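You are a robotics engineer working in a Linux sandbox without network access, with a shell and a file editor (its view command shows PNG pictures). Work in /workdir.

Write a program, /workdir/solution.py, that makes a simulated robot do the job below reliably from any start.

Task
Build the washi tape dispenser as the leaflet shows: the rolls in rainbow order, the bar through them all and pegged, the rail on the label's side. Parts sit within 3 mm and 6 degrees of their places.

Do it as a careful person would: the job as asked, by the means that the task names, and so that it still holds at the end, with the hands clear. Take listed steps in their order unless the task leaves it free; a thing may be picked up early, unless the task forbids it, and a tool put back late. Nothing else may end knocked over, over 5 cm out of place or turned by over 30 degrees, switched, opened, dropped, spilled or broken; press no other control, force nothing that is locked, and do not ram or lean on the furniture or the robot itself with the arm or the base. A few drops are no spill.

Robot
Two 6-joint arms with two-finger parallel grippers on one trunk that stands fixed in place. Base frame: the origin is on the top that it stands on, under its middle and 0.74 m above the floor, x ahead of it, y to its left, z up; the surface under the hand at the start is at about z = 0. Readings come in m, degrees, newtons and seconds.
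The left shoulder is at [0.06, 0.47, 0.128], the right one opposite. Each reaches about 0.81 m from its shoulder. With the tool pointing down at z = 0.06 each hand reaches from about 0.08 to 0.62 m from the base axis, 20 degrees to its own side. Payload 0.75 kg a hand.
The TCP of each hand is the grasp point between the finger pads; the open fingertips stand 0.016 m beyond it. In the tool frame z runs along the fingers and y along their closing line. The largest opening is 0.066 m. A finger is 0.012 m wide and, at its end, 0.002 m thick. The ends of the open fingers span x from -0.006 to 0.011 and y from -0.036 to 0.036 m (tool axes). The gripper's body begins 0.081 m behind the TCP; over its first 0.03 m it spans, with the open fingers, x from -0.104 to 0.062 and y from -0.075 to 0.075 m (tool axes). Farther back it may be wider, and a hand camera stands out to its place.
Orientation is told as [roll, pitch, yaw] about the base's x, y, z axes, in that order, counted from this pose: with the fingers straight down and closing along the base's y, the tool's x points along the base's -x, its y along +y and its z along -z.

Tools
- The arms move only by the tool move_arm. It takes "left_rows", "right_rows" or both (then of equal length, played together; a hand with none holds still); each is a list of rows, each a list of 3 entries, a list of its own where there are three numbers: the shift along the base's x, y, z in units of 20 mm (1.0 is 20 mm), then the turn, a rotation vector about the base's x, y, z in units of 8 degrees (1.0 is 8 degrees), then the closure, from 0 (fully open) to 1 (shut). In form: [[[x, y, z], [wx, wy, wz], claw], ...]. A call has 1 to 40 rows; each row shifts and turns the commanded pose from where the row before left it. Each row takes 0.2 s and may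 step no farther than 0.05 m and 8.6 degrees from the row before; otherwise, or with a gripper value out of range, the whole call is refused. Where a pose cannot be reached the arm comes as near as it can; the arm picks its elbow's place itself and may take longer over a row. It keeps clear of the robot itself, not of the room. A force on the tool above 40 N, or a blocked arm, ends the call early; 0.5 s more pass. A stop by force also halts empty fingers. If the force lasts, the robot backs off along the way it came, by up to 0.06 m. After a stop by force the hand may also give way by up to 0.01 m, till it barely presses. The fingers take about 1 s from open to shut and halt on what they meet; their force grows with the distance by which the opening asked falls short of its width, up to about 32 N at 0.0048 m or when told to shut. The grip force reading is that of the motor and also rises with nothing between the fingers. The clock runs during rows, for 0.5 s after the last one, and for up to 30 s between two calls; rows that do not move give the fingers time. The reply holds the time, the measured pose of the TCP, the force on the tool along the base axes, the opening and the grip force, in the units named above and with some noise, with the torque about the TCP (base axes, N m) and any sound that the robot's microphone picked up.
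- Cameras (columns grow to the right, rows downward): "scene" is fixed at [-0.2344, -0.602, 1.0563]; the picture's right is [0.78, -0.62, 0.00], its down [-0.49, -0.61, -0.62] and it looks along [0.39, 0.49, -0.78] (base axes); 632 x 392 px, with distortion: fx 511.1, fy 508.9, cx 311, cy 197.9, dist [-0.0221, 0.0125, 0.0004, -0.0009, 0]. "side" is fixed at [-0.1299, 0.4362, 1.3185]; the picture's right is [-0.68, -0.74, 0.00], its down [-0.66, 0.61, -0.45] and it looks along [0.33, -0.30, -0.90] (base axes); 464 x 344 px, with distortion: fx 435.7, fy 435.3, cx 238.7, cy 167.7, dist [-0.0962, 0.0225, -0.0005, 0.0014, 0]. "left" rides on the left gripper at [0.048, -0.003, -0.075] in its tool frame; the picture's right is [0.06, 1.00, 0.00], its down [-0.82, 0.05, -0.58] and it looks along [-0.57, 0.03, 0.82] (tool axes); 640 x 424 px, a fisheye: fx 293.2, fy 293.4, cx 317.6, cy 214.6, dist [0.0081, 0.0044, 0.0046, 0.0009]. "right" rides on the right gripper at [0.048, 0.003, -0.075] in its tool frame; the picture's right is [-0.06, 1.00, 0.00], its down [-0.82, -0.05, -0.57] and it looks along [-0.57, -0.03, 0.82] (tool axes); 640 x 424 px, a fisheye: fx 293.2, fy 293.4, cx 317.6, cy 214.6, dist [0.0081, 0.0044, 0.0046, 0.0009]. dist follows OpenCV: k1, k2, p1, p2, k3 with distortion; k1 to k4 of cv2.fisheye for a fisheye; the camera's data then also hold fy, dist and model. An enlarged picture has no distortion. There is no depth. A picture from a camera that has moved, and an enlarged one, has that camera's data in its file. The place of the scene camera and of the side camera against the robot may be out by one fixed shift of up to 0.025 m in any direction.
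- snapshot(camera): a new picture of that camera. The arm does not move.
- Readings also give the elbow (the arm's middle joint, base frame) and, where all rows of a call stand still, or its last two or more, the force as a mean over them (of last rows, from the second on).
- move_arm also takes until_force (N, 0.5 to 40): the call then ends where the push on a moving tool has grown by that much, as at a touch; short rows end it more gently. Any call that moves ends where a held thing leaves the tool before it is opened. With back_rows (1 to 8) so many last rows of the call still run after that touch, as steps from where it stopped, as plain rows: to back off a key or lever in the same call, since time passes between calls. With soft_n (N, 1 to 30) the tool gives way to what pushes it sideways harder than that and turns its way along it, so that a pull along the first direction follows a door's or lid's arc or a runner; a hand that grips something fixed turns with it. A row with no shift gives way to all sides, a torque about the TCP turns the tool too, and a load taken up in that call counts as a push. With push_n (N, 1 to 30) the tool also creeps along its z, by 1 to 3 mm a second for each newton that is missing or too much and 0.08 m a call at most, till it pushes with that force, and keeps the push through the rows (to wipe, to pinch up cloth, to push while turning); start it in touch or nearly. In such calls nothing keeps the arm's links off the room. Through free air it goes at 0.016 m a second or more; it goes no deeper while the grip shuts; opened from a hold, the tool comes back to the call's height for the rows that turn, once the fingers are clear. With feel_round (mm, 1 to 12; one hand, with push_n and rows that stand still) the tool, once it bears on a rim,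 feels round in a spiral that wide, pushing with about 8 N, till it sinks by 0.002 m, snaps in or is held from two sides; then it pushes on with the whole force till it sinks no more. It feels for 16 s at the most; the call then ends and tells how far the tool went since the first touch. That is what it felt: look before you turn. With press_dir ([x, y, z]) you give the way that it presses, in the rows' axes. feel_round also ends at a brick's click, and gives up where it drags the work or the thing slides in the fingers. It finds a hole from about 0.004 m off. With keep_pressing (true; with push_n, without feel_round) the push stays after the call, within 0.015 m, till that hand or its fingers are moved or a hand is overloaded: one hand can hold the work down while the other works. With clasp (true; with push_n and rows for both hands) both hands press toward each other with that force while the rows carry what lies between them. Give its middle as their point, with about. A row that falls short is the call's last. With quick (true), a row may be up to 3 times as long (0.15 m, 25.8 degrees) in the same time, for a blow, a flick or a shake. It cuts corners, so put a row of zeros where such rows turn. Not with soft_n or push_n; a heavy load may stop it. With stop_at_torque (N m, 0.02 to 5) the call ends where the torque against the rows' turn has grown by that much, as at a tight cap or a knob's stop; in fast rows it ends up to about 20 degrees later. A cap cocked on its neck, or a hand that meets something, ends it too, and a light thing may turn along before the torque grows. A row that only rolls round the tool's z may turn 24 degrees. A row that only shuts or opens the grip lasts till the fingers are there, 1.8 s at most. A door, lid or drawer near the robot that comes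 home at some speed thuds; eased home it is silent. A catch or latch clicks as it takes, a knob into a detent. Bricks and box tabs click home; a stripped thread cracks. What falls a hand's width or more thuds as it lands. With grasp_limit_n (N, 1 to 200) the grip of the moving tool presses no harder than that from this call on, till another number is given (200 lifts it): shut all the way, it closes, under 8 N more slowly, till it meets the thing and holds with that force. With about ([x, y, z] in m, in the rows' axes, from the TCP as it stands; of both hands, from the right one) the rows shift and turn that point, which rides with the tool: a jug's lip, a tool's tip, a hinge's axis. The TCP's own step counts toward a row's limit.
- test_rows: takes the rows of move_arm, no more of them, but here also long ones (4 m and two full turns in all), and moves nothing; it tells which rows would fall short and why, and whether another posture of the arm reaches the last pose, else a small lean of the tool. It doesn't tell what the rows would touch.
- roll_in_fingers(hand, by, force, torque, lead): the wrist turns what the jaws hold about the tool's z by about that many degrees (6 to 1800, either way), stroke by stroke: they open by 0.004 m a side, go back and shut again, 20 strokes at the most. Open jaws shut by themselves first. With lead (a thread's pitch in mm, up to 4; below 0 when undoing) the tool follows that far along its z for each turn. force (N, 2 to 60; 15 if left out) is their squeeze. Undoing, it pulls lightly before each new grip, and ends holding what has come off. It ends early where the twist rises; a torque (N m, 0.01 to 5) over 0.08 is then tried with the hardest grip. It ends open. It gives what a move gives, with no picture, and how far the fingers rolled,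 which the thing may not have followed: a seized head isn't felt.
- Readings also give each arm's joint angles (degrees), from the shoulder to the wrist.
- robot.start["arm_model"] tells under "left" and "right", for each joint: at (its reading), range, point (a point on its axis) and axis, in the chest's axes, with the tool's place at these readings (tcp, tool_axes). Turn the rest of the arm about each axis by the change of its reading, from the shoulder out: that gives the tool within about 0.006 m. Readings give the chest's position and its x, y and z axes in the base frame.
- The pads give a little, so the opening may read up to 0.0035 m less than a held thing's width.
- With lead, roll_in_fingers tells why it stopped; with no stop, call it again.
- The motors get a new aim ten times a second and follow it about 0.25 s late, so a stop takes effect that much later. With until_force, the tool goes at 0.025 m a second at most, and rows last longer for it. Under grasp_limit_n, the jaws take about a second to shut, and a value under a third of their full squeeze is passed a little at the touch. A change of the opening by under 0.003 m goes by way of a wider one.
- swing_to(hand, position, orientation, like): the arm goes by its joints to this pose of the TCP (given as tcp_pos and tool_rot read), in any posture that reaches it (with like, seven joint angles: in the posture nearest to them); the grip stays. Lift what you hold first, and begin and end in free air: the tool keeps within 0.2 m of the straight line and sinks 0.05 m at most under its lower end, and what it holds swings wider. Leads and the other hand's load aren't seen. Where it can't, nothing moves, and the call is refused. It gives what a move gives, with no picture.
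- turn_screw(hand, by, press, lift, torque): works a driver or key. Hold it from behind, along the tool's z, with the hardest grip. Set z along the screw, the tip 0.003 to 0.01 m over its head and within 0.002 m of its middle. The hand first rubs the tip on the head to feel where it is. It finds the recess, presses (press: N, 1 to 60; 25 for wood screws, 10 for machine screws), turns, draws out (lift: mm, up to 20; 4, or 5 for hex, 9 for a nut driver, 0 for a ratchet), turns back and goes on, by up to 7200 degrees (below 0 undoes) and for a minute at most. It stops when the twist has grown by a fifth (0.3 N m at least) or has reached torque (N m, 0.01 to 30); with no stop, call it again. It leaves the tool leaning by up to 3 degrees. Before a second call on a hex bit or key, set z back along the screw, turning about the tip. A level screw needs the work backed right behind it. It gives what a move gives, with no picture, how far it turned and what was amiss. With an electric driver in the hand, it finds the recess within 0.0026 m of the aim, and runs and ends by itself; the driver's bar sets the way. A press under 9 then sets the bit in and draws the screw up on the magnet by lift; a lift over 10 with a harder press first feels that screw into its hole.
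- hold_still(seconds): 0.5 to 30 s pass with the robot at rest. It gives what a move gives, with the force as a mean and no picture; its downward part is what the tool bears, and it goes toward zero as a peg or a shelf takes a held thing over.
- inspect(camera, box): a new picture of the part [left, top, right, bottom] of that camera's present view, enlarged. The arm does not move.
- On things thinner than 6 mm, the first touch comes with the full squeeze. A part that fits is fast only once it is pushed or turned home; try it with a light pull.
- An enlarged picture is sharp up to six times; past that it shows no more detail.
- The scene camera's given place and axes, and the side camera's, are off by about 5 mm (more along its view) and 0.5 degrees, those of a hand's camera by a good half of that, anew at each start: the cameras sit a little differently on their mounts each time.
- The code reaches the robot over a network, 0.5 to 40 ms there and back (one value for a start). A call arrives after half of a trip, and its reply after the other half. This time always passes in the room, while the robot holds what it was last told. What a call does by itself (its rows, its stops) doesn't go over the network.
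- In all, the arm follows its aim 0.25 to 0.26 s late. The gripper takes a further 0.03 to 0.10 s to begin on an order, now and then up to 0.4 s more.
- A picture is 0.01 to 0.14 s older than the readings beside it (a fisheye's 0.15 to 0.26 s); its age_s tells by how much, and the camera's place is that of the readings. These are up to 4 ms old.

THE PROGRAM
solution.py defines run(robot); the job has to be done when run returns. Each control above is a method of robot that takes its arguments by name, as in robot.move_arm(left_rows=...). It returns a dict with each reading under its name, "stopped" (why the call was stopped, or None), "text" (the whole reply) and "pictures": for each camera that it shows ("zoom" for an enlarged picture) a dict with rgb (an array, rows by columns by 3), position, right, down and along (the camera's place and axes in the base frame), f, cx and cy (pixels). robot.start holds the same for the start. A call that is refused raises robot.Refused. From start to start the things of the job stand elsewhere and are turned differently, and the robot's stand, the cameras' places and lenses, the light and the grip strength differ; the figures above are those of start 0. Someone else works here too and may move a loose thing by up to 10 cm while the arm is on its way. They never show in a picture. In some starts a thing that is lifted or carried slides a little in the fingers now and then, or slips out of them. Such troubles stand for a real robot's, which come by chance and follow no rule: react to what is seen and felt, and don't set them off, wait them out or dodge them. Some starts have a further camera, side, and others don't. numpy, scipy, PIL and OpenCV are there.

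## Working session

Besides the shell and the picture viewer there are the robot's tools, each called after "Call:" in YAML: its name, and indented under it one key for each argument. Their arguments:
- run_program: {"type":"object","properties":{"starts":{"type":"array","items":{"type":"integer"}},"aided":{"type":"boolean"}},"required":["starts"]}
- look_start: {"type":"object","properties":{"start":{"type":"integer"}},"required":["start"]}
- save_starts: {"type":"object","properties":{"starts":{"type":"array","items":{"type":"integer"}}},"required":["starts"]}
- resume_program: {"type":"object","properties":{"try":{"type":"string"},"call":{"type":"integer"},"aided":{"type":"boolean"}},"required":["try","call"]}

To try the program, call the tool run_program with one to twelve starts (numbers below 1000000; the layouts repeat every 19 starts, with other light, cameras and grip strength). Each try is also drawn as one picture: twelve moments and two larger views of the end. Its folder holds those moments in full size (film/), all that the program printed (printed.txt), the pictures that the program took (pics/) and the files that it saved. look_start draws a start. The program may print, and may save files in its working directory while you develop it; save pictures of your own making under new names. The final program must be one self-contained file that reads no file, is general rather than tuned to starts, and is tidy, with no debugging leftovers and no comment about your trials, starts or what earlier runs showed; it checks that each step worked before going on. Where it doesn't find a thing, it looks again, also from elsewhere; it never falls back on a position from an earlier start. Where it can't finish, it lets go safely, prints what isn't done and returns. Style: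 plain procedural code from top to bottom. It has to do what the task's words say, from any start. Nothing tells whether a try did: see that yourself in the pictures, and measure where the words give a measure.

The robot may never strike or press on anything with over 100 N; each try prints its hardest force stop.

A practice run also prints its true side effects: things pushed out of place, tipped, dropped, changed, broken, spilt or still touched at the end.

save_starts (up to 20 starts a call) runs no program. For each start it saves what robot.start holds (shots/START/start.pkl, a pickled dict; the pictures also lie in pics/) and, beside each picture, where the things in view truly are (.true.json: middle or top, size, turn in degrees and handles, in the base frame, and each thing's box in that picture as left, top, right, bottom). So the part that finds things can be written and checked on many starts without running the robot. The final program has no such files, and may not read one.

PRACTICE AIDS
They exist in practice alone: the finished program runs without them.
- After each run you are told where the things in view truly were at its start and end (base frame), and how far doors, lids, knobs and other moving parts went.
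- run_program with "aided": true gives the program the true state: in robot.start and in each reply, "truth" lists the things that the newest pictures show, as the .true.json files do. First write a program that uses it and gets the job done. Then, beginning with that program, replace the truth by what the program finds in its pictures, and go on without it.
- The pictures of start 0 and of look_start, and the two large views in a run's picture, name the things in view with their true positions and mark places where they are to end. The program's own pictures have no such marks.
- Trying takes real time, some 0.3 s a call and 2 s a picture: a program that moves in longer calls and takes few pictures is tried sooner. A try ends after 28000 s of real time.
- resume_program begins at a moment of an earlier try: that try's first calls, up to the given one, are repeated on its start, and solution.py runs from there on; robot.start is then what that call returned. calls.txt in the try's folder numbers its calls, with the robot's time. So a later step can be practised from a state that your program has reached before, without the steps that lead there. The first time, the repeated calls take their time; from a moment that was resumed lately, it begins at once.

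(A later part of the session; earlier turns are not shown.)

```bash
cd /workdir && ls runs | tail -8 && ls runs/038_start218 && tail -60 runs/038_start218/log.txt | cut -c1-220
```

```text
036_start225
036_start226
036_start227
037_start218
037_start225
037_start244
037_start263
038_start218
calls.pkl
calls.txt
film
film.png
log.txt
pics
printed.txt
solution.py
states.pkl
  39  1212   find -> rail [ 255.1 -296.3    4.2] z[ 0.8 -0.5 -0.3] 
  42  1216  see rail r42:s0.94 c0.97 L358 d0.7/0.1
  45  1219  see rail r45:s0.94 c0.98 L359 d0.5/0.5
  45  1219  grip_values -> [ inf  0.4  6.1  inf  inf 10.2] 
  45  1219   SETBACK no hand can get at the rail
  48  1223 mount rail
  48  1223  search rail
  54  1230   see roll holder r51:- r54:s0.90 c0.93 L126 d1.9/0.3
  54  1230   see parts holder r51:- r54:s0.93 c0.84 L90 d0.7/0.2
  54  1230   see base r51:s0.64 c0.50 L437 d0.6/0.3 r54:s0.77 c0.59 L320 d0.8/0.4
  54  1230   see bar rest r51:s0.86 c0.85 L485 d0.5/0.3 r54:s0.72 c0.47 L621 d0.5/0.5
  54  1230   find -> rail [ 255.  -296.3    4.3] z[ 0.8 -0.5 -0.3] 
  57  1234  see rail r57:s0.94 c0.96 L358 d0.7/0.0
  60  1237  see rail r60:s0.94 c0.98 L359 d0.1/0.5
  60  1237  grip_values -> [ inf  0.4  6.1  inf  inf 10.2] 
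  60  1237   SETBACK no hand can get at the rail
  63  1240 mount rail
  63  1240  search rail
  69  1248   see roll holder r66:- r69:s0.90 c0.93 L129 d1.1/0.3
  69  1248   see parts holder r66:- r69:-
  69  1248   see base r66:s0.63 c0.47 L419 d2.0/0.5 r69:s0.76 c0.63 L351 d1.1/0.3
  69  1248   see bar rest r66:s0.85 c0.81 L491 d0.9/0.3 r69:s0.74 c0.52 L622 d0.9/0.5
  69  1248   find -> rail [ 254.9 -296.3    4.3] z[ 0.8 -0.5 -0.3] 
  72  1251  see rail r72:s0.94 c0.97 L359 d0.7/0.3
  75  1255  see rail r75:s0.94 c0.99 L330 d0.5/0.9
  75  1255  grip_values -> [ inf  0.4  6.1  inf  inf 10.2] 
  75  1255   SETBACK no hand can get at the rail
  78  1259 mount rail
  78  1259  search rail
  84  1266   see roll holder r81:- r84:s0.90 c0.92 L134 d2.3/0.3
  84  1266   see parts holder r81:- r84:-
  84  1266   see base r81:s0.64 c0.50 L419 d1.1/0.1 r84:s0.78 c0.63 L296 d0.4/0.3
  84  1266   see bar rest r81:s0.86 c0.83 L482 d0.7/0.3 r84:s0.74 c0.55 L621 d0.4/0.5
  84  1266   find -> rail [ 255.2 -296.6    4.3] z[ 0.8 -0.5 -0.3] 
  87  1270  see rail r87:s0.94 c0.97 L359 d0.6/0.2
  90  1273  see rail r90:s0.94 c0.98 L359 d0.1/0.4
  90  1273  grip_values -> [ inf  0.4  6.1  inf  inf 10.2] 
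  90  1273   SETBACK no hand can get at the rail
  93  1277 mount rail
  93  1277  search rail
  99  1284   see roll holder r96:- r99:s0.90 c0.93 L129 d1.9/0.4
  99  1284   see parts holder r96:- r99:-
  99  1284   see base r96:s0.66 c0.49 L416 d1.7/0.2 r99:s0.77 c0.64 L317 d0.8/0.3
  99  1284   see bar rest r96:s0.85 c0.80 L470 d0.7/0.3 r99:s0.74 c0.54 L622 d0.2/0.5
  99  1284   find -> rail [ 255.  -296.6    4.4] z[ 0.8 -0.5 -0.3] 
 102  1288  see rail r102:s0.94 c0.96 L358 d0.7/0.1
 105  1291  see rail r105:s0.94 c0.98 L359 d0.3/0.7
 105  1291  grip_values -> [ inf  0.4  6.1  inf  inf 10.2] 
 105  1291   SETBACK no hand can get at the rail
 108  1295 mount rail
 108  1295  search rail
 114  1302   see roll holder r111:- r114:s0.90 c0.93 L129 d1.6/0.3
 114  1302   see parts holder r111:- r114:-
 114  1302   see base r111:s0.65 c0.49 L421 d0.8/0.5 r114:s0.78 c0.60 L291 d0.6/0.4
 114  1302   see bar rest r111:s0.86 c0.80 L491 d0.8/0.3 r114:s0.74 c0.52 L622 d1.0/0.5
 114  1302   find -> rail [ 255.2 -296.2    4.5] z[ 0.8 -0.5 -0.3] 
 117  1306  see rail r117:s0.94 c0.97 L359 d0.5/0.1
 120  1309  see rail r120:s0.94 c0.98 L358 d0.4/0.4
 120  1309  grip_values -> [ inf  0.4  6.1  inf  inf 10.2] 
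 120  1309   SETBACK no hand can get at the rail
```

```bash
cd /workdir && wc -l src/*.py && grep -n "^def " src/h_plan.py src/j_skill.py src/k_job.py && cat dev.py | head -80
```

```text
   169 src/a_geom.py
   113 src/b_parts.py
    85 src/c_arm.py
   140 src/d_belief.py
   185 src/e_vision.py
   282 src/f_find.py
   137 src/g_motion.py
   251 src/h_plan.py
   175 src/i_look.py
   464 src/j_skill.py
   178 src/k_job.py
  2179 total
src/h_plan.py:8:def obstacles(job, *but):
src/h_plan.py:13:def body_of(arm, q):
src/h_plan.py:20:def room_for(bodies, others):
src/h_plan.py:24:def surroundings(job, arm):
src/h_plan.py:30:def detours(arm, start, end):
src/h_plan.py:42:def route(job, arm, end, margin=22):
src/h_plan.py:59:def edge_away(job, arm):
src/h_plan.py:69:def travel(job, arm, end):
src/h_plan.py:77:def posture_costs(q):
src/h_plan.py:82:def cheapest(costs, count):
src/h_plan.py:93:def viewpoint(job, arms, points, sides, distance, tried=(), busy=(), screens=()):
src/h_plan.py:117:def crowding(tool, grip, way, others, floor):
src/h_plan.py:131:def shoulder_cost(job, tool):
src/h_plan.py:137:def hold_costs(job, thing, grips, poses, way):
src/h_plan.py:155:def placing_costs(job, step, grips):
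src/h_plan.py:165:def handover_costs(given, taken):
src/h_plan.py:183:def meeting(job, part, giver, given, taken, room):
src/h_plan.py:205:def grip_values(job, step):
src/h_plan.py:213:def next_handover(job, part, giver, given, values, room=2.5):
src/h_plan.py:223:def first_grip(job, part, values, way):
src/h_plan.py:237:def resting_place(job, arm):
src/j_skill.py:8:def sight(job, arm, thing, neighbours=False):
src/j_skill.py:18:def in_fingers(job, arm, thing, grip):
src/j_skill.py:27:def holds(arm):
src/j_skill.py:31:def take_hold(job, arm, thing, grip):
src/j_skill.py:61:def back_out(job, arm):
src/j_skill.py:67:def let_go(job, arm):
src/j_skill.py:74:def check_hold(job, arm, viewer):
src/j_skill.py:92:def pick_up(job, step):
src/j_skill.py:108:def present_grip(arm):
src/j_skill.py:112:def put_down(job, arm):
src/j_skill.py:121:def hand_over(job, step, giver):
src/j_skill.py:136:def seat_of(step):
src/j_skill.py:145:def along_base(step, vector):
src/j_skill.py:149:def tipped(degrees):
src/j_skill.py:155:def tool_for(step, out, aside=0 * X):
src/j_skill.py:166:def is_in_place(step, leeway=2.6):
src/j_skill.py:173:def mouth_of(step, out):
src/j_skill.py:178:def nearest_same(step):
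src/j_skill.py:184:def off_seat(step):
src/j_skill.py:190:def short_of(step):
src/j_skill.py:196:def is_threaded(step):
src/j_skill.py:204:def gauge_depth(job, step):
src/j_skill.py:225:def watch(job, step, arms):
src/j_skill.py:235:def post_watcher(job, step, arms):
src/j_skill.py:252:def keep_in_sight(job, step, arms, choosy=True):
src/j_skill.py:263:def line_up(job, step, arms, gate, aside):
src/j_skill.py:273:def across(step, a, b):
src/j_skill.py:278:def choose_cant(job, step, arm):
src/j_skill.py:288:def hook_in(job, step, arm, aside):
src/j_skill.py:297:def swayed(step, out, aside, shares):
src/j_skill.py:303:def wiggle(job, step, arm, out, aside):
src/j_skill.py:313:def tap(job, step, arm, out, aside):
src/j_skill.py:327:def gives_way(job, step, arms, gate, out, aside):
src/j_skill.py:339:def has_room(job, step, arm):
src/j_skill.py:345:def pass_gate(job, step, arms, gate):
src/j_skill.py:367:def set_out(job, step, arms):
src/j_skill.py:382:def leave(job, step, arm, T):
src/j_skill.py:390:def fit_in(job, step, arm):
src/j_skill.py:409:def carry_on(job, step, arm):
src/j_skill.py:425:def size_up(job, step):
src/j_skill.py:435:def mount(job, step):
src/j_skill.py:453:def recover(job):
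src/k_job.py:5:def steps_of(job):
src/k_job.py:43:def suits(job, steps, T):
src/k_job.py:59:def base_shift(job, steps):
src/k_job.py:73:def make_room(job, steps):
src/k_job.py:93:def rides_high(job, step, views):
src/k_job.py:105:def look_over(job, steps):
src/k_job.py:122:def centre_bar(job, pegs):
src/k_job.py:146:def clear_hands(job):
src/k_job.py:153:def persist(job, work, *details):
src/k_job.py:167:def run(robot):
import glob,sys,pickle,time
import os
for f in sorted(glob.glob('/workdir/%s/*.py'%os.environ.get('SRC','src'))): exec(compile(open(f).read(),f,'exec'))
from PIL import Image
from mont import mont
from data import load,rgb
np.set_printoptions(precision=2,suppress=True,linewidth=200)
def draw_edges(job,view,things=None,scale=1,crop=None,gain=1):
    im=cv2.resize(np.uint8(np.clip(view.rgb*gain,0,255)),None,fx=scale,fy=scale,interpolation=cv2.INTER_CUBIC)
    for th in things if things is not None else found_things(job):
        e=visible_edges(view,th,relative(job,th,view.arm.camera)[0],blockers_of(job,view,th) if th.at is not None else [])
        for u,s in zip(e.pixels,e.outline): cv2.circle(im,tuple(np.round(((u+.5)*scale-.5)*16).astype(int).tolist()),10,(255,0,255) if s else (0,255,255),-1,cv2.LINE_AA,4)
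    return im
def old_job(d):
    n=int(d.split('start')[1]);start=pickle.load(open(f'/workdir/shots/{n}/start.pkl','rb'))
    job=make_job(Record(start=start));L=[l for l in load(d) if l['cam'] in('left','right')];V=[]
    for l in L:
        for a in job.arms: a.q=joints_for(a,read_pose(l['read'],a.side))
        v=make_view(job,job.arms[l['cam']=='right'],dict(l['pic'],rgb=rgb(l)));v.l=l;V.append(v)
    for a in job.arms: a.table=table_tone([v for v in V if v.arm is a])
    return job,V
def old_attend(job,v):
    for a,q in zip(job.arms,v.joints): set_joints(job,a,q);a.width=1000*v.l['read'][a.side+'_gripper_width']
def calls(d):
    out=[];f=open(d+'/calls.pkl','rb')
    while True:
        try: out.append(pickle.load(f))
        except Exception: return out
def picfile(d,C,i): return sorted(glob.glob(d+'/pics/*_zoom.png'),key=lambda f:int(f.split('/')[-1].split('_')[0]))[sum(c[0]=='inspect' for c in C[:i])]
def picture(d,C,i): return dict(C[i][2]['pictures']['zoom'],rgb=np.array(Image.open(picfile(d,C,i)).convert('RGB')))
def survey_job(d):
    C=calls(d);job=make_job(Record(start=C[0][2]));V=[];job.truth={}
    for i,(n,kw,r) in enumerate(C):
        if len(V)>19: break
        if n=='move_arm': take_reading(job,r)
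        if n=='inspect':
            V.append(make_view(job,job.arms[kw['camera']=='right'],picture(d,C,i)));V[-1].reading=job.reading;V[-1].n=i
        for t in r.get('truth') or []: job.truth[t['name'],tuple(t['centre'])]=t
    for a in job.arms: a.table=table_tone([v for v in V[:16] if v.arm is a])
    return job,V
TN={'roll':'dotted tape roll','holder':None,'bar':'spindle bar','cheek':'end cheek','rail':'notched rail','base':'dispenser base','rest':None,'peg':'lock peg','leaflet':None}
def truth_of(truths,th):
    name=TN[th.name.split()[-1]] or th.name;p=apply(world(th),th.shape.middle)
    c=[t for t in truths if t['name']==name]
    if not c: return None,None
    t=min(c,key=lambda t:np.linalg.norm(np.array(t['centre'])*1000-p));return t,p-np.array(t['centre'])*1000
def snap(job):
    ix={id(f):k for k,f in enumerate(job.frames)}
    return np.float32(job.cov),[{k:(ix.get(id(v)) if k in('parent','held') else v) for k,v in vars(f).items() if k in('T','parent','held','q','offset','width','table','found','known','astray','sag','grip','claw')} for f in job.frames],job.fixtures.get('leaflet',(0,None))[1]
def s6(v): return np.r_[v[:3],v[3:]/DEG]
def unsnap(job,st):
    job.cov=np.float64(st[0]);job.cov+=1e-6*np.diag(np.diag(job.cov))
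    for f,d in zip(job.frames,st[1]): vars(f).update({k:(None if v is None else job.frames[v]) if k in('parent','held') else v for k,v in d.items()})
    if st[2] is not None: job.fixtures['leaflet']=(LEAFLET,st[2])
class Run:
    def __init__(s,d):
        s.d=d=sorted(glob.glob(f'/workdir/runs/*{d}'))[-1];s.C=calls(d);s.S={};f=open(d+'/states.pkl','rb')
        while True:
            try: n,st=pickle.load(f);s.S[n]=st
            except Exception: break
        s.job=make_job(Record(start=s.C[0][2]));s.steps=steps_of(s.job)
    def at(s,n):
        unsnap(s.job,s.S[n]);s.job.reading=[c[2] for c in s.C[:n] if c[0]!='inspect'][-1]
        return s.job,make_view(s.job,s.job.arms[s.C[n][1]['camera']=='right'],picture(s.d,s.C,n))
def wrap(a): return (a+np.pi)%(2*np.pi)-np.pi
```

```bash
cd /workdir && cat src/b_parts.py src/h_plan.py
```

```text
# ---------------------------------------------------------------- the things of the job (mm)

RAINBOW = ('red', 'orange', 'yellow', 'green', 'blue', 'violet')
BOTH = (-1, 1)
HALF_TURNS = [turn(axis, 180) for axis in (X, Y, Z)]

POCKET_PITCH, CHEEK_X, HOLE_X = 19.15, 66.2, 79.1
BASE = make_shape(
    [block((-85, 85), (-39.8, 39.8), (7.4, 8))]
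    + [block((-59, 59), (17.6 * s, 39.8 * s), (8, 19)) for s in BOTH]
    + [block((a * s, b * s), (-39.8, 39.8), (8, 23)) for s in BOTH for a, b in ((59, 61.7), (70.7, 85))]
    + [block((61.7 * s, 70.7 * s), (30.6 * t, 39.8 * t), (8, 23)) for s in BOTH for t in BOTH]
    + [np.vstack([block((-1.45, 1.45), (-14, 14), (8, 25.5)), block((-0.4, 0.4), (-14, 14), [29])])
       + X * k * POCKET_PITCH for k in range(-3, 4)])
CHEEK = make_shape(
    [block((-4, 4), (-30, 30), (-28.4, 20.8))] + [block((-4, 4), y, (20.8, 28.9)) for y in ((-30, -25.3), (-20, 30))],
    [(block([4 * s], (-7, 7), (-3.7, 6.4))[[0, 1, 3, 2]], X * s) for s in BOTH], pitch=2)
ROLL = make_shape([turned((21, -7.5), (21, 7.5), corners=48)], [(circle(16, 7.5 * s), Z * s) for s in BOTH])
BAR = make_shape(
    [np.vstack([block((-85.6, 85.6), (-5.9, 5.9), (-3.9, 3.9)), block((-91, 91), (-3.8, 3.8), (-2.1, 2.1))])],
    [(circle(3.1, 3.9 * t, 16, (HOLE_X * s, 0)), Z * t) for s in BOTH for t in BOTH], pitch=2)
PEG = make_shape([turned((6.4, 0), (6.4, 10.8), (4, 13), corners=24),
                  turned((2.35, 0), (2.35, -10.4), (1.1, -14), corners=24)], pitch=1.5)
RAIL = make_shape([block((-80, 80), (-2, 2), (-5, 10))]
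                  + [block(x, (-2, 2), (-10, -5)) for x in ((-80, -71), (-61.7, 61.7), (71, 80))])
BAR_REST = make_shape(
    [block((-70, 70), (-45, 45), (0, 6))]
    + [block((40 * s, 50 * s), y, (6, 13.8)) for s in BOTH for y in ((-40, -12), (15.7, 23.5), (28.5, 36.5))])
PARTS_HOLDER = make_shape([block((-105, 105), (-35, 35), (0, 6))]
                          + [block(x, (-35, 35), (6, 22)) for x in ((-105, -80), (-70, -25), (-15, 105))])
ROLL_HOLDER = make_shape([block((-150, 150), (-30, 30), (0, 7))]
                         + [block((-150, 150), (15 * s, 30 * s), (7, 14)) for s in BOTH], pitch=5)
LEAFLET = make_shape([np.vstack([block((-210, 210), (-96, 96), [0]), block((-210, 210), [0], [265])])], pitch=10)
WALL = make_shape([block((690, 800), (-900, 900), (0, 900))], pitch=900)

# Each material's colour as ln(R/G), ln(B/G) and ln(G), less the table's: the means, then the deviations.
MATERIALS = {
    'table': ((0, 0, -0.15), (0.04, 0.045, 0.4)),
    'black': ((0.13, 0.15, -1.5), (0.07, 0.08, 0.5)),
    'white': ((0.17, 0.13, 0.3), (0.06, 0.06, 0.35)),
    'dark wood': ((0.44, -0.08, -0.98), (0.13, 0.12, 0.42)),
    'light wood': ((0.32, -0.18, 0.05), (0.07, 0.08, 0.4)),
    'brass': ((0.37, -0.65, -0.15), (0.12, 0.3, 0.5)),
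    'red': ((0.94, 0.01, -0.6), (0.18, 0.1, 0.45)),
    'orange': ((0.6, -0.54, -0.15), (0.11, 0.19, 0.42)),
    'yellow': ((0.3, -0.66, 0.13), (0.06, 0.2, 0.42)),
    'green': ((-0.23, -0.32, -0.08), (0.12, 0.11, 0.45)),
    'blue': ((-0.19, 0.52, -0.3), (0.17, 0.15, 0.45)),
    'violet': ((0.44, 0.6, -0.52), (0.1, 0.17, 0.45)),
}


def make_kind(shape, material, rests, grips=(), same=(), twins=(), yaws=180, top_only=False, home=None, face=0.3 * Z):
    """rests: how it may lie, as (pose, doubt in height, doubt in tilt); same, twins: turns that leave it quite
    or nearly alike; yaws: the turn about the vertical after which it looks alike; home: its holder;
    face: the slant, in its own axes, from which it is best examined."""
    grips = [grip for grip in grips if clearance(fingers_at(grip.T, grip.width + 3), [(shape, shift())], 1) > 0.8]
    return Record(shape=shape, material=material, rests=rests, grips=grips, same=[shift(), *same], twins=[*twins],
                  yaws=yaws, top_only=top_only, home=home, face=face, is_part=len(rests) > 1, is_round=len(same) > 4,
                  rough=spread(0.1, 0.1) if grips else spread(1.5, 0.7))


def grips_round(axis, point, width, short, cost=0.0, spins=(0,)):
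    """Tool poses that close along an axis through a point, from all sides; the pads stay short of the point."""
    across = pose(np.c_[np.roll(axis, -1), axis, np.roll(axis, 1)], point)
    return [Record(T=turn(Z, spin) @ across @ turn(Y, side) @ turn(Z, flip) @ shift(z=-short) @ inverse(PADS),
                   width=width, cost=cost) for spin in spins for side in range(0, 360, 15) for flip in (0, 180)]


def kinds_of_things():
    over, flat, spins = turn(Y, 90), [(shift(), 0.1, 0.1)], range(0, 180, 15)
    all_round = [turn(Z, a) for a in range(0, 360, 15)]
    kinds = {'base': make_kind(BASE, 'dark wood', flat, grips_round(X, (0, 0, 23), 41.2, 0))}
    roll = make_kind(
        ROLL, None, [(shift(z=29) @ over, 1, 1.5), (shift(z=21), 3, 3)]
        + [(shift(z=26) @ turn(Y, 35 * s), 4, 20) for s in BOTH],
        grips_round(Y, (0, 0, 0), 42, 0, 0, spins) + grips_round(Y, (0, 0, 0), 42, 3.5, 3, spins)
        + grips_round(Z, (0, 0, 0), 15, 19.5, 3),
        same=all_round[1:] + [T @ HALF_TURNS[0] for T in all_round], home='roll holder')
    kinds |= {colour + ' roll': Record(**vars(roll) | {'material': colour}) for colour in RAINBOW}
    kinds['roll holder'] = make_kind(ROLL_HOLDER, 'light wood', flat, top_only=True)
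    kinds['bar'] = make_kind(
        BAR, 'light wood', [(T, 0.3, 0.3) for T in (shift(z=18), shift(z=4), shift(z=6) @ turn(X, 90))],
        [grip for x in (-83, -30, 30, 83) for grip in grips_round(Y, (x, 0, 0), 12, 0)]
        + [grip for x in (-84, -50, 0, 50, 84) for grip in grips_round(Y, (x, 0, 0), 12, 3, abs(x) / 10)]
        + [grip for x in (-87, 0, 87) for grip in grips_round(Z, (x, 0, 0), 8, 2, 1 + abs(x) / 10)],
        same=HALF_TURNS, home='bar rest')
    for grip in kinds['bar'].grips:
        camera_looks_away = grip.T[0, 0] * grip.T[0, 3] < -40
        grip.cost += 4 * camera_looks_away
    kinds['first cheek'] = kinds['second cheek'] = make_kind(
        CHEEK, 'light wood', [(shift(z=35), 1, 1), (shift(z=4) @ over, 0.3, 0.5)]
        + [(shift(z=22) @ turn(Y, 55 * s), 8, 15) for s in BOTH],
        grips_round(X, (0, 0, 0), 8, 18) + grips_round(Y, (0, 0, 0), 60, 3, 4) + grips_round(Z, (0, 0, 0), 58, 3, 3),
        twins=[turn(X, a) @ turn(Z, b) for a in (0, 90, 180, 270) for b in (0, 180)][1:],
        home='parts holder', face=0.8 * X)
    kinds['parts holder'] = make_kind(PARTS_HOLDER, 'dark wood', flat, twins=HALF_TURNS[2:])
    kinds['bar rest'] = make_kind(BAR_REST, 'dark wood', flat, twins=HALF_TURNS[2:])
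    kinds['rail'] = make_kind(
        RAIL, 'white', [(shift(z=16), 0.3, 1), (shift(z=2) @ turn(X, 90), 0.2, 0.2)],
        [grip for x in (-27, 0, 27) for grip in grips_round(Y, (x, 0, 0), 4, 1, abs(x) / 15)]
        + [grip for x in (-82, *range(-78, 79, 26), 82)
           for grip in grips_round(Z, (x, 0, 0), 20, 4.7, 3 + (x / 45) ** 2 + 12 * (abs(x) > 80))],
        same=HALF_TURNS[2:], twins=HALF_TURNS[:1], top_only=True, home='bar rest', face=0.3 * Y)
    kinds['first peg'] = kinds['second peg'] = make_kind(
        PEG, 'brass', [(shift(z=z) @ turn(Y, tilt), 0.5, 3) for z, tilt in ((6.5, 90), (13, 180), (13, 144), (14, 0))]
        + [(shift(z=11) @ turn(Y, tilt), 4, 15) for tilt in (50, 120)],
        grips_round(Y, (0, 0, 6.5), 13, 3.5, 0, spins) + grips_round(Y, (0, 0, -9), 5, 2.5, 1, spins)
        + grips_round(Z, (0, 0, -0.5), 27, 3.5, 4),
        same=all_round[1:], yaws=360, face=0.8 * Y)
    return kinds


# ---------------------------------------------------------------- planning ways, views and grips

STANDOFF, LIFT = 70.0, 65.0


def obstacles(job, *but):
    things = [thing for thing in found_things(job) if not any(thing is each for each in but)]
    return [(thing.shape, world(thing)) for thing in things] + [*job.fixtures.values(), (WALL, shift())]


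def body_of(arm, q):
    """The hand, the forearm and the load of an arm at these joint readings."""
    T = forward(arm, q + arm.offset)[0] @ arm.tool.T
    forearm = T @ shift(z=-HAND) @ turn(Z, -q[5] / DEG) @ turn(Y, -q[4] / DEG)
    return hand_at(T, arm.width) + [(FOREARM_TUBE, forearm)] + ([(arm.held.shape, T @ arm.held.T)] if arm.held else [])


def room_for(bodies, others):
    return clearance(bodies, others, min(FAR, lowest(bodies)))


def surroundings(job, arm):
    """All that an arm with its load has to keep clear of."""
    other = other_arm(job, arm)
    return obstacles(job, arm.held, other.held) + body_of(other, other.q)


def detours(arm, start, end):
    """Lists of postures to go by, the shorter ones first."""
    up, home = np.array([0, -12, -4, 0, 0, 0]) * DEG, home_joints(arm)
    yield []
    for k in (1, 2):
        yield [(start + end) / 2 + k * up]
        yield [start + k * up, end + k * up]
    yield [start + up, home, end + up]
    for offsets in np.random.default_rng(0).normal(size=(60, 2, 6)) * [10, 12, 12, 15, 15, 25] * DEG:
        yield list(np.linspace(start, end, 7)[[1, 5]] + 1.5 * up + offsets)


def route(job, arm, end, margin=22):
    """A path of joint readings to a posture that keeps a margin from all things, but for its ends; or None."""
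    others = surroundings(job, arm)
    ends = [(q, room_for(body_of(arm, q), others) - 2) for q in (arm.q, end)]

    def is_free(q):
        least = min(margin, *(room + 2.3 * margin * np.abs(q - at).max() for at, room in ends))
        return room_for(body_of(arm, q), others) > least

    for detour in detours(arm, arm.q, end):
        corners = [arm.q, *(np.clip(q, JOINT_LOW, JOINT_HIGH) for q in detour), end]
        legs = list(zip(corners, corners[1:]))
        if all(is_free(q) for a, b in legs for q in joint_line(arm, a, b, 20)):
            return [q for a, b in legs for q in joint_line(arm, a, b) + [b]][:-1]
    return None


def edge_away(job, arm):
    """Shifts a hand that is hemmed in to where it has more room."""
    others, path = surroundings(job, arm), [arm.q]
    for _ in range(6):
        T = forward(arm, path[-1] + arm.offset)[0] @ arm.tool.T
        near = joints_to(arm, np.array([shift(*10 * way) @ T for way in (0 * Z, Z, X, -X, Y, -Y)]))
        path.append(max(near, key=lambda q: min(room_for(body_of(arm, q), others), 3 * joint_room(q))))
    follow(job, (arm, path))


def travel(job, arm, end):
    path = route(job, arm, end) or route(job, arm, end, 8)
    if path is None:
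        edge_away(job, arm)
        raise Setback(f'the {arm.side} arm has no free way')
    follow(job, (arm, path))


def posture_costs(q):
    room = joint_room(q)
    return np.where(room > 1, np.maximum(18 - room, 0) ** 2 / 70, np.inf)


def cheapest(costs, count):
    """The indices of the lowest finite costs."""
    order = np.argsort(costs, axis=None, kind='stable')[:count]
    return [np.unravel_index(k, costs.shape) for k in order if np.isfinite(costs.flat[k])]


VIEWPOINTS = np.array([turn(Z, bearing) @ turn(Y, 90 + slope) @ shift(z=-distance) @ turn(Z, roll) @ turn(X, -22)
                       for distance in (150, 190, 240, 300, 380, 470) for bearing in range(0, 360, 20)
                       for slope in (25, 38, 52, 68) for roll in range(0, 360, 45)])


def viewpoint(job, arms, points, sides, distance, tried=(), busy=(), screens=()):
    """One of the arms and a posture from which its camera sees the points well: from about that distance, from
    one of the wished sides but none that an eye has tried, clear of the busy bodies and past the screens,
    which stand for the other hand where it is going to be. None if there is none."""
    cameras, offsets, rated = shift(*points.mean(0)) @ VIEWPOINTS, VIEWPOINTS[:, :3, 3], []
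    wish = (np.abs(np.linalg.norm(offsets, axis=1) - distance) / 110
            - 4 * (unit(offsets) @ unit(np.array(sides)).T).max(1)
            + sum(3 * (unit(offsets) @ unit(eye - points.mean(0)) > 0.85) for eye in tried))
    for arm in arms:
        other = other_arm(job, arm)
        others = surroundings(job, arm) + [*busy]
        hiding = obstacles(job, other.held) + (screens or body_of(other, other.q))
        q = joints_to(arm, cameras @ inverse(arm.camera.T))
        costs = wish + posture_costs(q) + 0.2 * np.abs(q - arm.q).max(1)
        clear = (k for k in cheapest(costs, 1200) if room_for(body_of(arm, q[k]), others) > 28)
        for k in itertools.islice(clear, 60):
            back = inverse(cameras[k])
            blockers = [(shape, back @ T, 4 if shape is PALM else -0.5) for shape, T in hiding]
            seen = unblocked(apply(back, points), blockers) & (apply(back, points) @ (0, 1, 0.85) > 0)
            rated.append(Record(cost=costs[k] - 8 * seen.mean(), arm=arm, q=q[k]))
    rated.sort(key=lambda each: each.cost)
    return next((each for each in rated[:3] + rated[3::4] if route(job, each.arm, each.q)), None)


def crowding(tool, grip, way, others, floor):
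    """The cost of how near a hand comes to other things at a grip, on its way there and with its load."""
    fingers = fingers_at(tool, opening_for(grip)) + fingers_at(tool, grip.width)
    if lowest(fingers) < floor - 0.5 or lowest([(PALM, tool)]) < 10:
        return np.inf
    carried = [shift(*way * k) @ tool for k in np.linspace(0, 1, int(np.linalg.norm(way) / 45) + 2)[1:]]
    near = clearance(fingers + [finger for T in carried for finger in fingers_at(T, grip.width)], others, 8)
    if near < -0.7:
        return np.inf
    far = clearance([(PALM, T) for T in [tool, tool @ shift(z=-STANDOFF), *carried]], others, 24)
    grazing = max(1.2 - near, floor + 0.7 - lowest(fingers), 0)
    return (8 - near) ** 2 / 16 + (24 - far) ** 2 / 60 + 6 * grazing if far > 7 else np.inf


def shoulder_cost(job, tool):
    """The cost of how near the open hand comes to the zones round the shoulders that the robot keeps it out of."""
    room = clearance(hand_at(tool, OPENING), [(SHOULDER_ZONE, shift(*arm.shoulder[:2])) for arm in job.arms], 22)
    return (22 - room) ** 2 / 40 if room > 0 else np.inf


def hold_costs(job, thing, grips, poses, way):
    """For each arm, pose of a thing and grip, the cost of holding it there and carrying it along a way."""
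    tools = np.array(poses)[:, None] @ np.array([grip.T for grip in grips])
    lean, costs = np.arccos(np.clip(-tools[..., 2, 2], -1, 1)) / DEG, []
    for arm in job.arms:
        q = joints_to(arm, np.array([tools, shift(*way) @ tools, tools @ shift(z=-STANDOFF)]))
        fit = (lean < 70) & (np.abs(tools[..., 2, 1]) < 0.6) & (np.abs(q - q[0]).max((0, -1)) < 60 * DEG)
        costs.append(np.where(fit, posture_costs(q).max(0), np.inf))
    costs = np.array(costs) + (lean / 40) ** 2 + 5 * np.abs(tools[..., 2, 1]) + [grip.cost for grip in grips]
    others, floor, known = obstacles(job, thing), min(lowest([(thing.shape, poses[0])]), 0), {}
    for k, n in np.argwhere(np.isfinite(costs).any(0)):
        key = (tools[k, n].round(2) + 0.0).tobytes()
        if key not in known:
            known[key] = crowding(tools[k, n], grips[n], way, others, floor) + shoulder_cost(job, tools[k, n])
        costs[:, k, n] += known[key]
    return costs


def placing_costs(job, step, grips):
    """For each way in, arm, way round of the part and grip, the cost of putting a part in its place."""
    part, costs = step.part, []
    for way in step.ways:
        start, end = (shift(*along_base(step, way * out)) @ seat_of(step) for out in (step.start, max(step.end, 0)))
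        blocked = np.inf if clearance([(part.shape, start)], obstacles(job, part)) < 2 else 0
        costs.append(hold_costs(job, part, grips, end @ np.array(part.same), (start - end)[:3, 3]) + blocked)
    return np.array(costs)


def handover_costs(given, taken):
    """A guess at how well each of some grips can hand a part over to each of others."""
    def apart(depth, first=0, second=0):
        return cdist(*([apply(grip.T, (3, s * grip.width / 2, depth)) for grip in grips]
                       for grips, s in ((given, first), (taken, second))))

    angle = np.arccos(np.clip(np.inner(*([grip.T[:3, 2] for grip in grips] for grips in (given, taken))), -1, 1)) / DEG
    pads = np.min([apart(10, *sides) for sides in itertools.product(BOTH, BOTH)], 0)
    knuckles, palms = apart(-40), apart(-100)
    costs = 4 + (np.maximum(angle - 110, 0) / 25) ** 2 + (np.maximum(185 - palms, 0) / 25) ** 2
    return np.where((pads > 13) & (knuckles > 60) & (palms > 130), costs + np.maximum(25 - pads, 0) / 4, np.inf)


MEETINGS = np.array([shift(x, y, z) @ turn(Y, back) @ turn(X, over) @ turn(Z, skew)
                     for x in (190, 260, 330) for y in (-70, 0, 70) for z in (120, 170, 230)
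                     for back in (-25, 0, 25, 50, 75) for over in (-20, 0, 20) for skew in (-20, 0, 20)])


def meeting(job, part, giver, given, taken, room):
    """The giver's joint readings at which the other hand can take a part from it. None if there are none."""
    if clearance(hand_at(given.T, opening_for(given)) + fingers_at(given.T, given.width),
                 hand_at(taken.T, opening_for(taken)) + fingers_at(taken.T, taken.width), 5) < room:
        return None
    if clearance([(PALM, given.T)], [(PALM, taken.T)]) < 15:
        return None
    left, right = (taken.T, given.T) if giver.number else (given.T, taken.T)
    y = unit(apply(left, -HAND * Z) - apply(right, -HAND * Z))
    z = unit(np.cross(y, np.cross(y, left[:3, 2] + right[:3, 2] + 0.01 * left[:3, 0])))
    poses = MEETINGS @ inverse(pose(np.c_[np.cross(y, z), y, z], (given.T[:3, 3] + taken.T[:3, 3]) / 2))
    q = np.array([joints_to(arm, poses @ grip.T @ shift(z=-back))
                  for arm, grip in ((giver, given), (other_arm(job, giver), taken)) for back in (0, STANDOFF)])
    others = obstacles(job, part)
    for k in cheapest(2 * posture_costs(q).max(0) + MEETINGS[:, 2, 3] / 100 + 0.3 * np.abs(q[..., 3]).max(0), 80):
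        hands = [body for grip in (given, taken) for back in (0, STANDOFF)
                 for body in hand_at(poses[k] @ grip.T @ shift(z=-back), OPENING)]
        if room_for(hands + [(part.shape, poses[k])], others) > 28:
            return q[0][k]
    return None


def grip_values(job, step):
    """For none, one and two handovers to come, each arm and each grip: the cost of getting the part placed."""
    values, pairs = [placing_costs(job, step, step.part.grips).min((0, 2))], handover_costs(*[step.part.grips] * 2)
    for _ in range(2):
        values.append((pairs + values[-1][::-1, None]).min(2) + [grip.cost for grip in step.part.grips])
    return np.array(values)


def next_handover(job, part, giver, given, values, room=2.5):
    """The best grip for the other hand, given the values still open, and the giver's posture for it, or None."""
    taker = other_arm(job, giver)
    for left, n in cheapest(handover_costs([given], part.grips) + values[:, taker.number], 40):
        q = meeting(job, part, giver, given, part.grips[n], room)
        if q is not None and (left == 0 or next_handover(job, part, taker, part.grips[n], values[:left])):
            return part.grips[n], q
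    return None


def first_grip(job, part, values, way):
    """The arm and the grip to pick a part up with: one that leads to its place, or else any.
    Grips like those that were tried in vain come last."""
    picks = hold_costs(job, part, part.grips, [world(part)], way)[:, 0]
    for tool in part.tried:
        picks += [4 * np.less(gap(tool, world(part) @ grip.T), (15, 25)).all() for grip in part.grips]
    leading = ((a, n) for left, a, n in cheapest(values + picks, 60)
               if left == 0 or next_handover(job, part, job.arms[a], part.grips[n], values[:left]))
    for a, n in itertools.chain(leading, cheapest(picks, 1)):
        return job.arms[a], part.grips[n]
    miss_thing(job, part)
    raise Setback(f'no hand can get at the {part.name}')


def resting_place(job, arm):
    """A pose for what a hand holds on a free spot of the table, between the arms if that can be.
    If the grip allows none in which it lies firm, one in which it just touches will do."""
    part, others = arm.held, obstacles(job, arm.held)
    spots = np.array(list(itertools.product(range(100, 560, 40), range(-560, 561, 40))))
    spots = [spot for spot in spots[np.argsort(np.linalg.norm(spots - (260, 0), axis=1))]
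             if clearance([(PEG, shift(*spot))], others) >= FAR]
    firm = [rest @ same for rest, _, _ in part.rests[:2] for same in part.same + part.twins]
    for attitudes, spot in itertools.product((firm, [turn(Y, 180) @ pose(part.T[:3, :3])]), spots[:60]):
        poses = np.array([shift(*spot, 1.5 - lowest([(part.shape, T)])) @ turn(Z, yaw) @ T
                          for T in attitudes for yaw in range(0, 360, 30)])
        for k, _ in cheapest(hold_costs(job, part, [present_grip(arm)], poses, Z * LIFT)[arm.number], 12):
            if clearance([(part.shape, poses[k])], others) >= FAR:
                return poses[k]
    raise Setback(f'there is no room to lay the {part.name} down')
```

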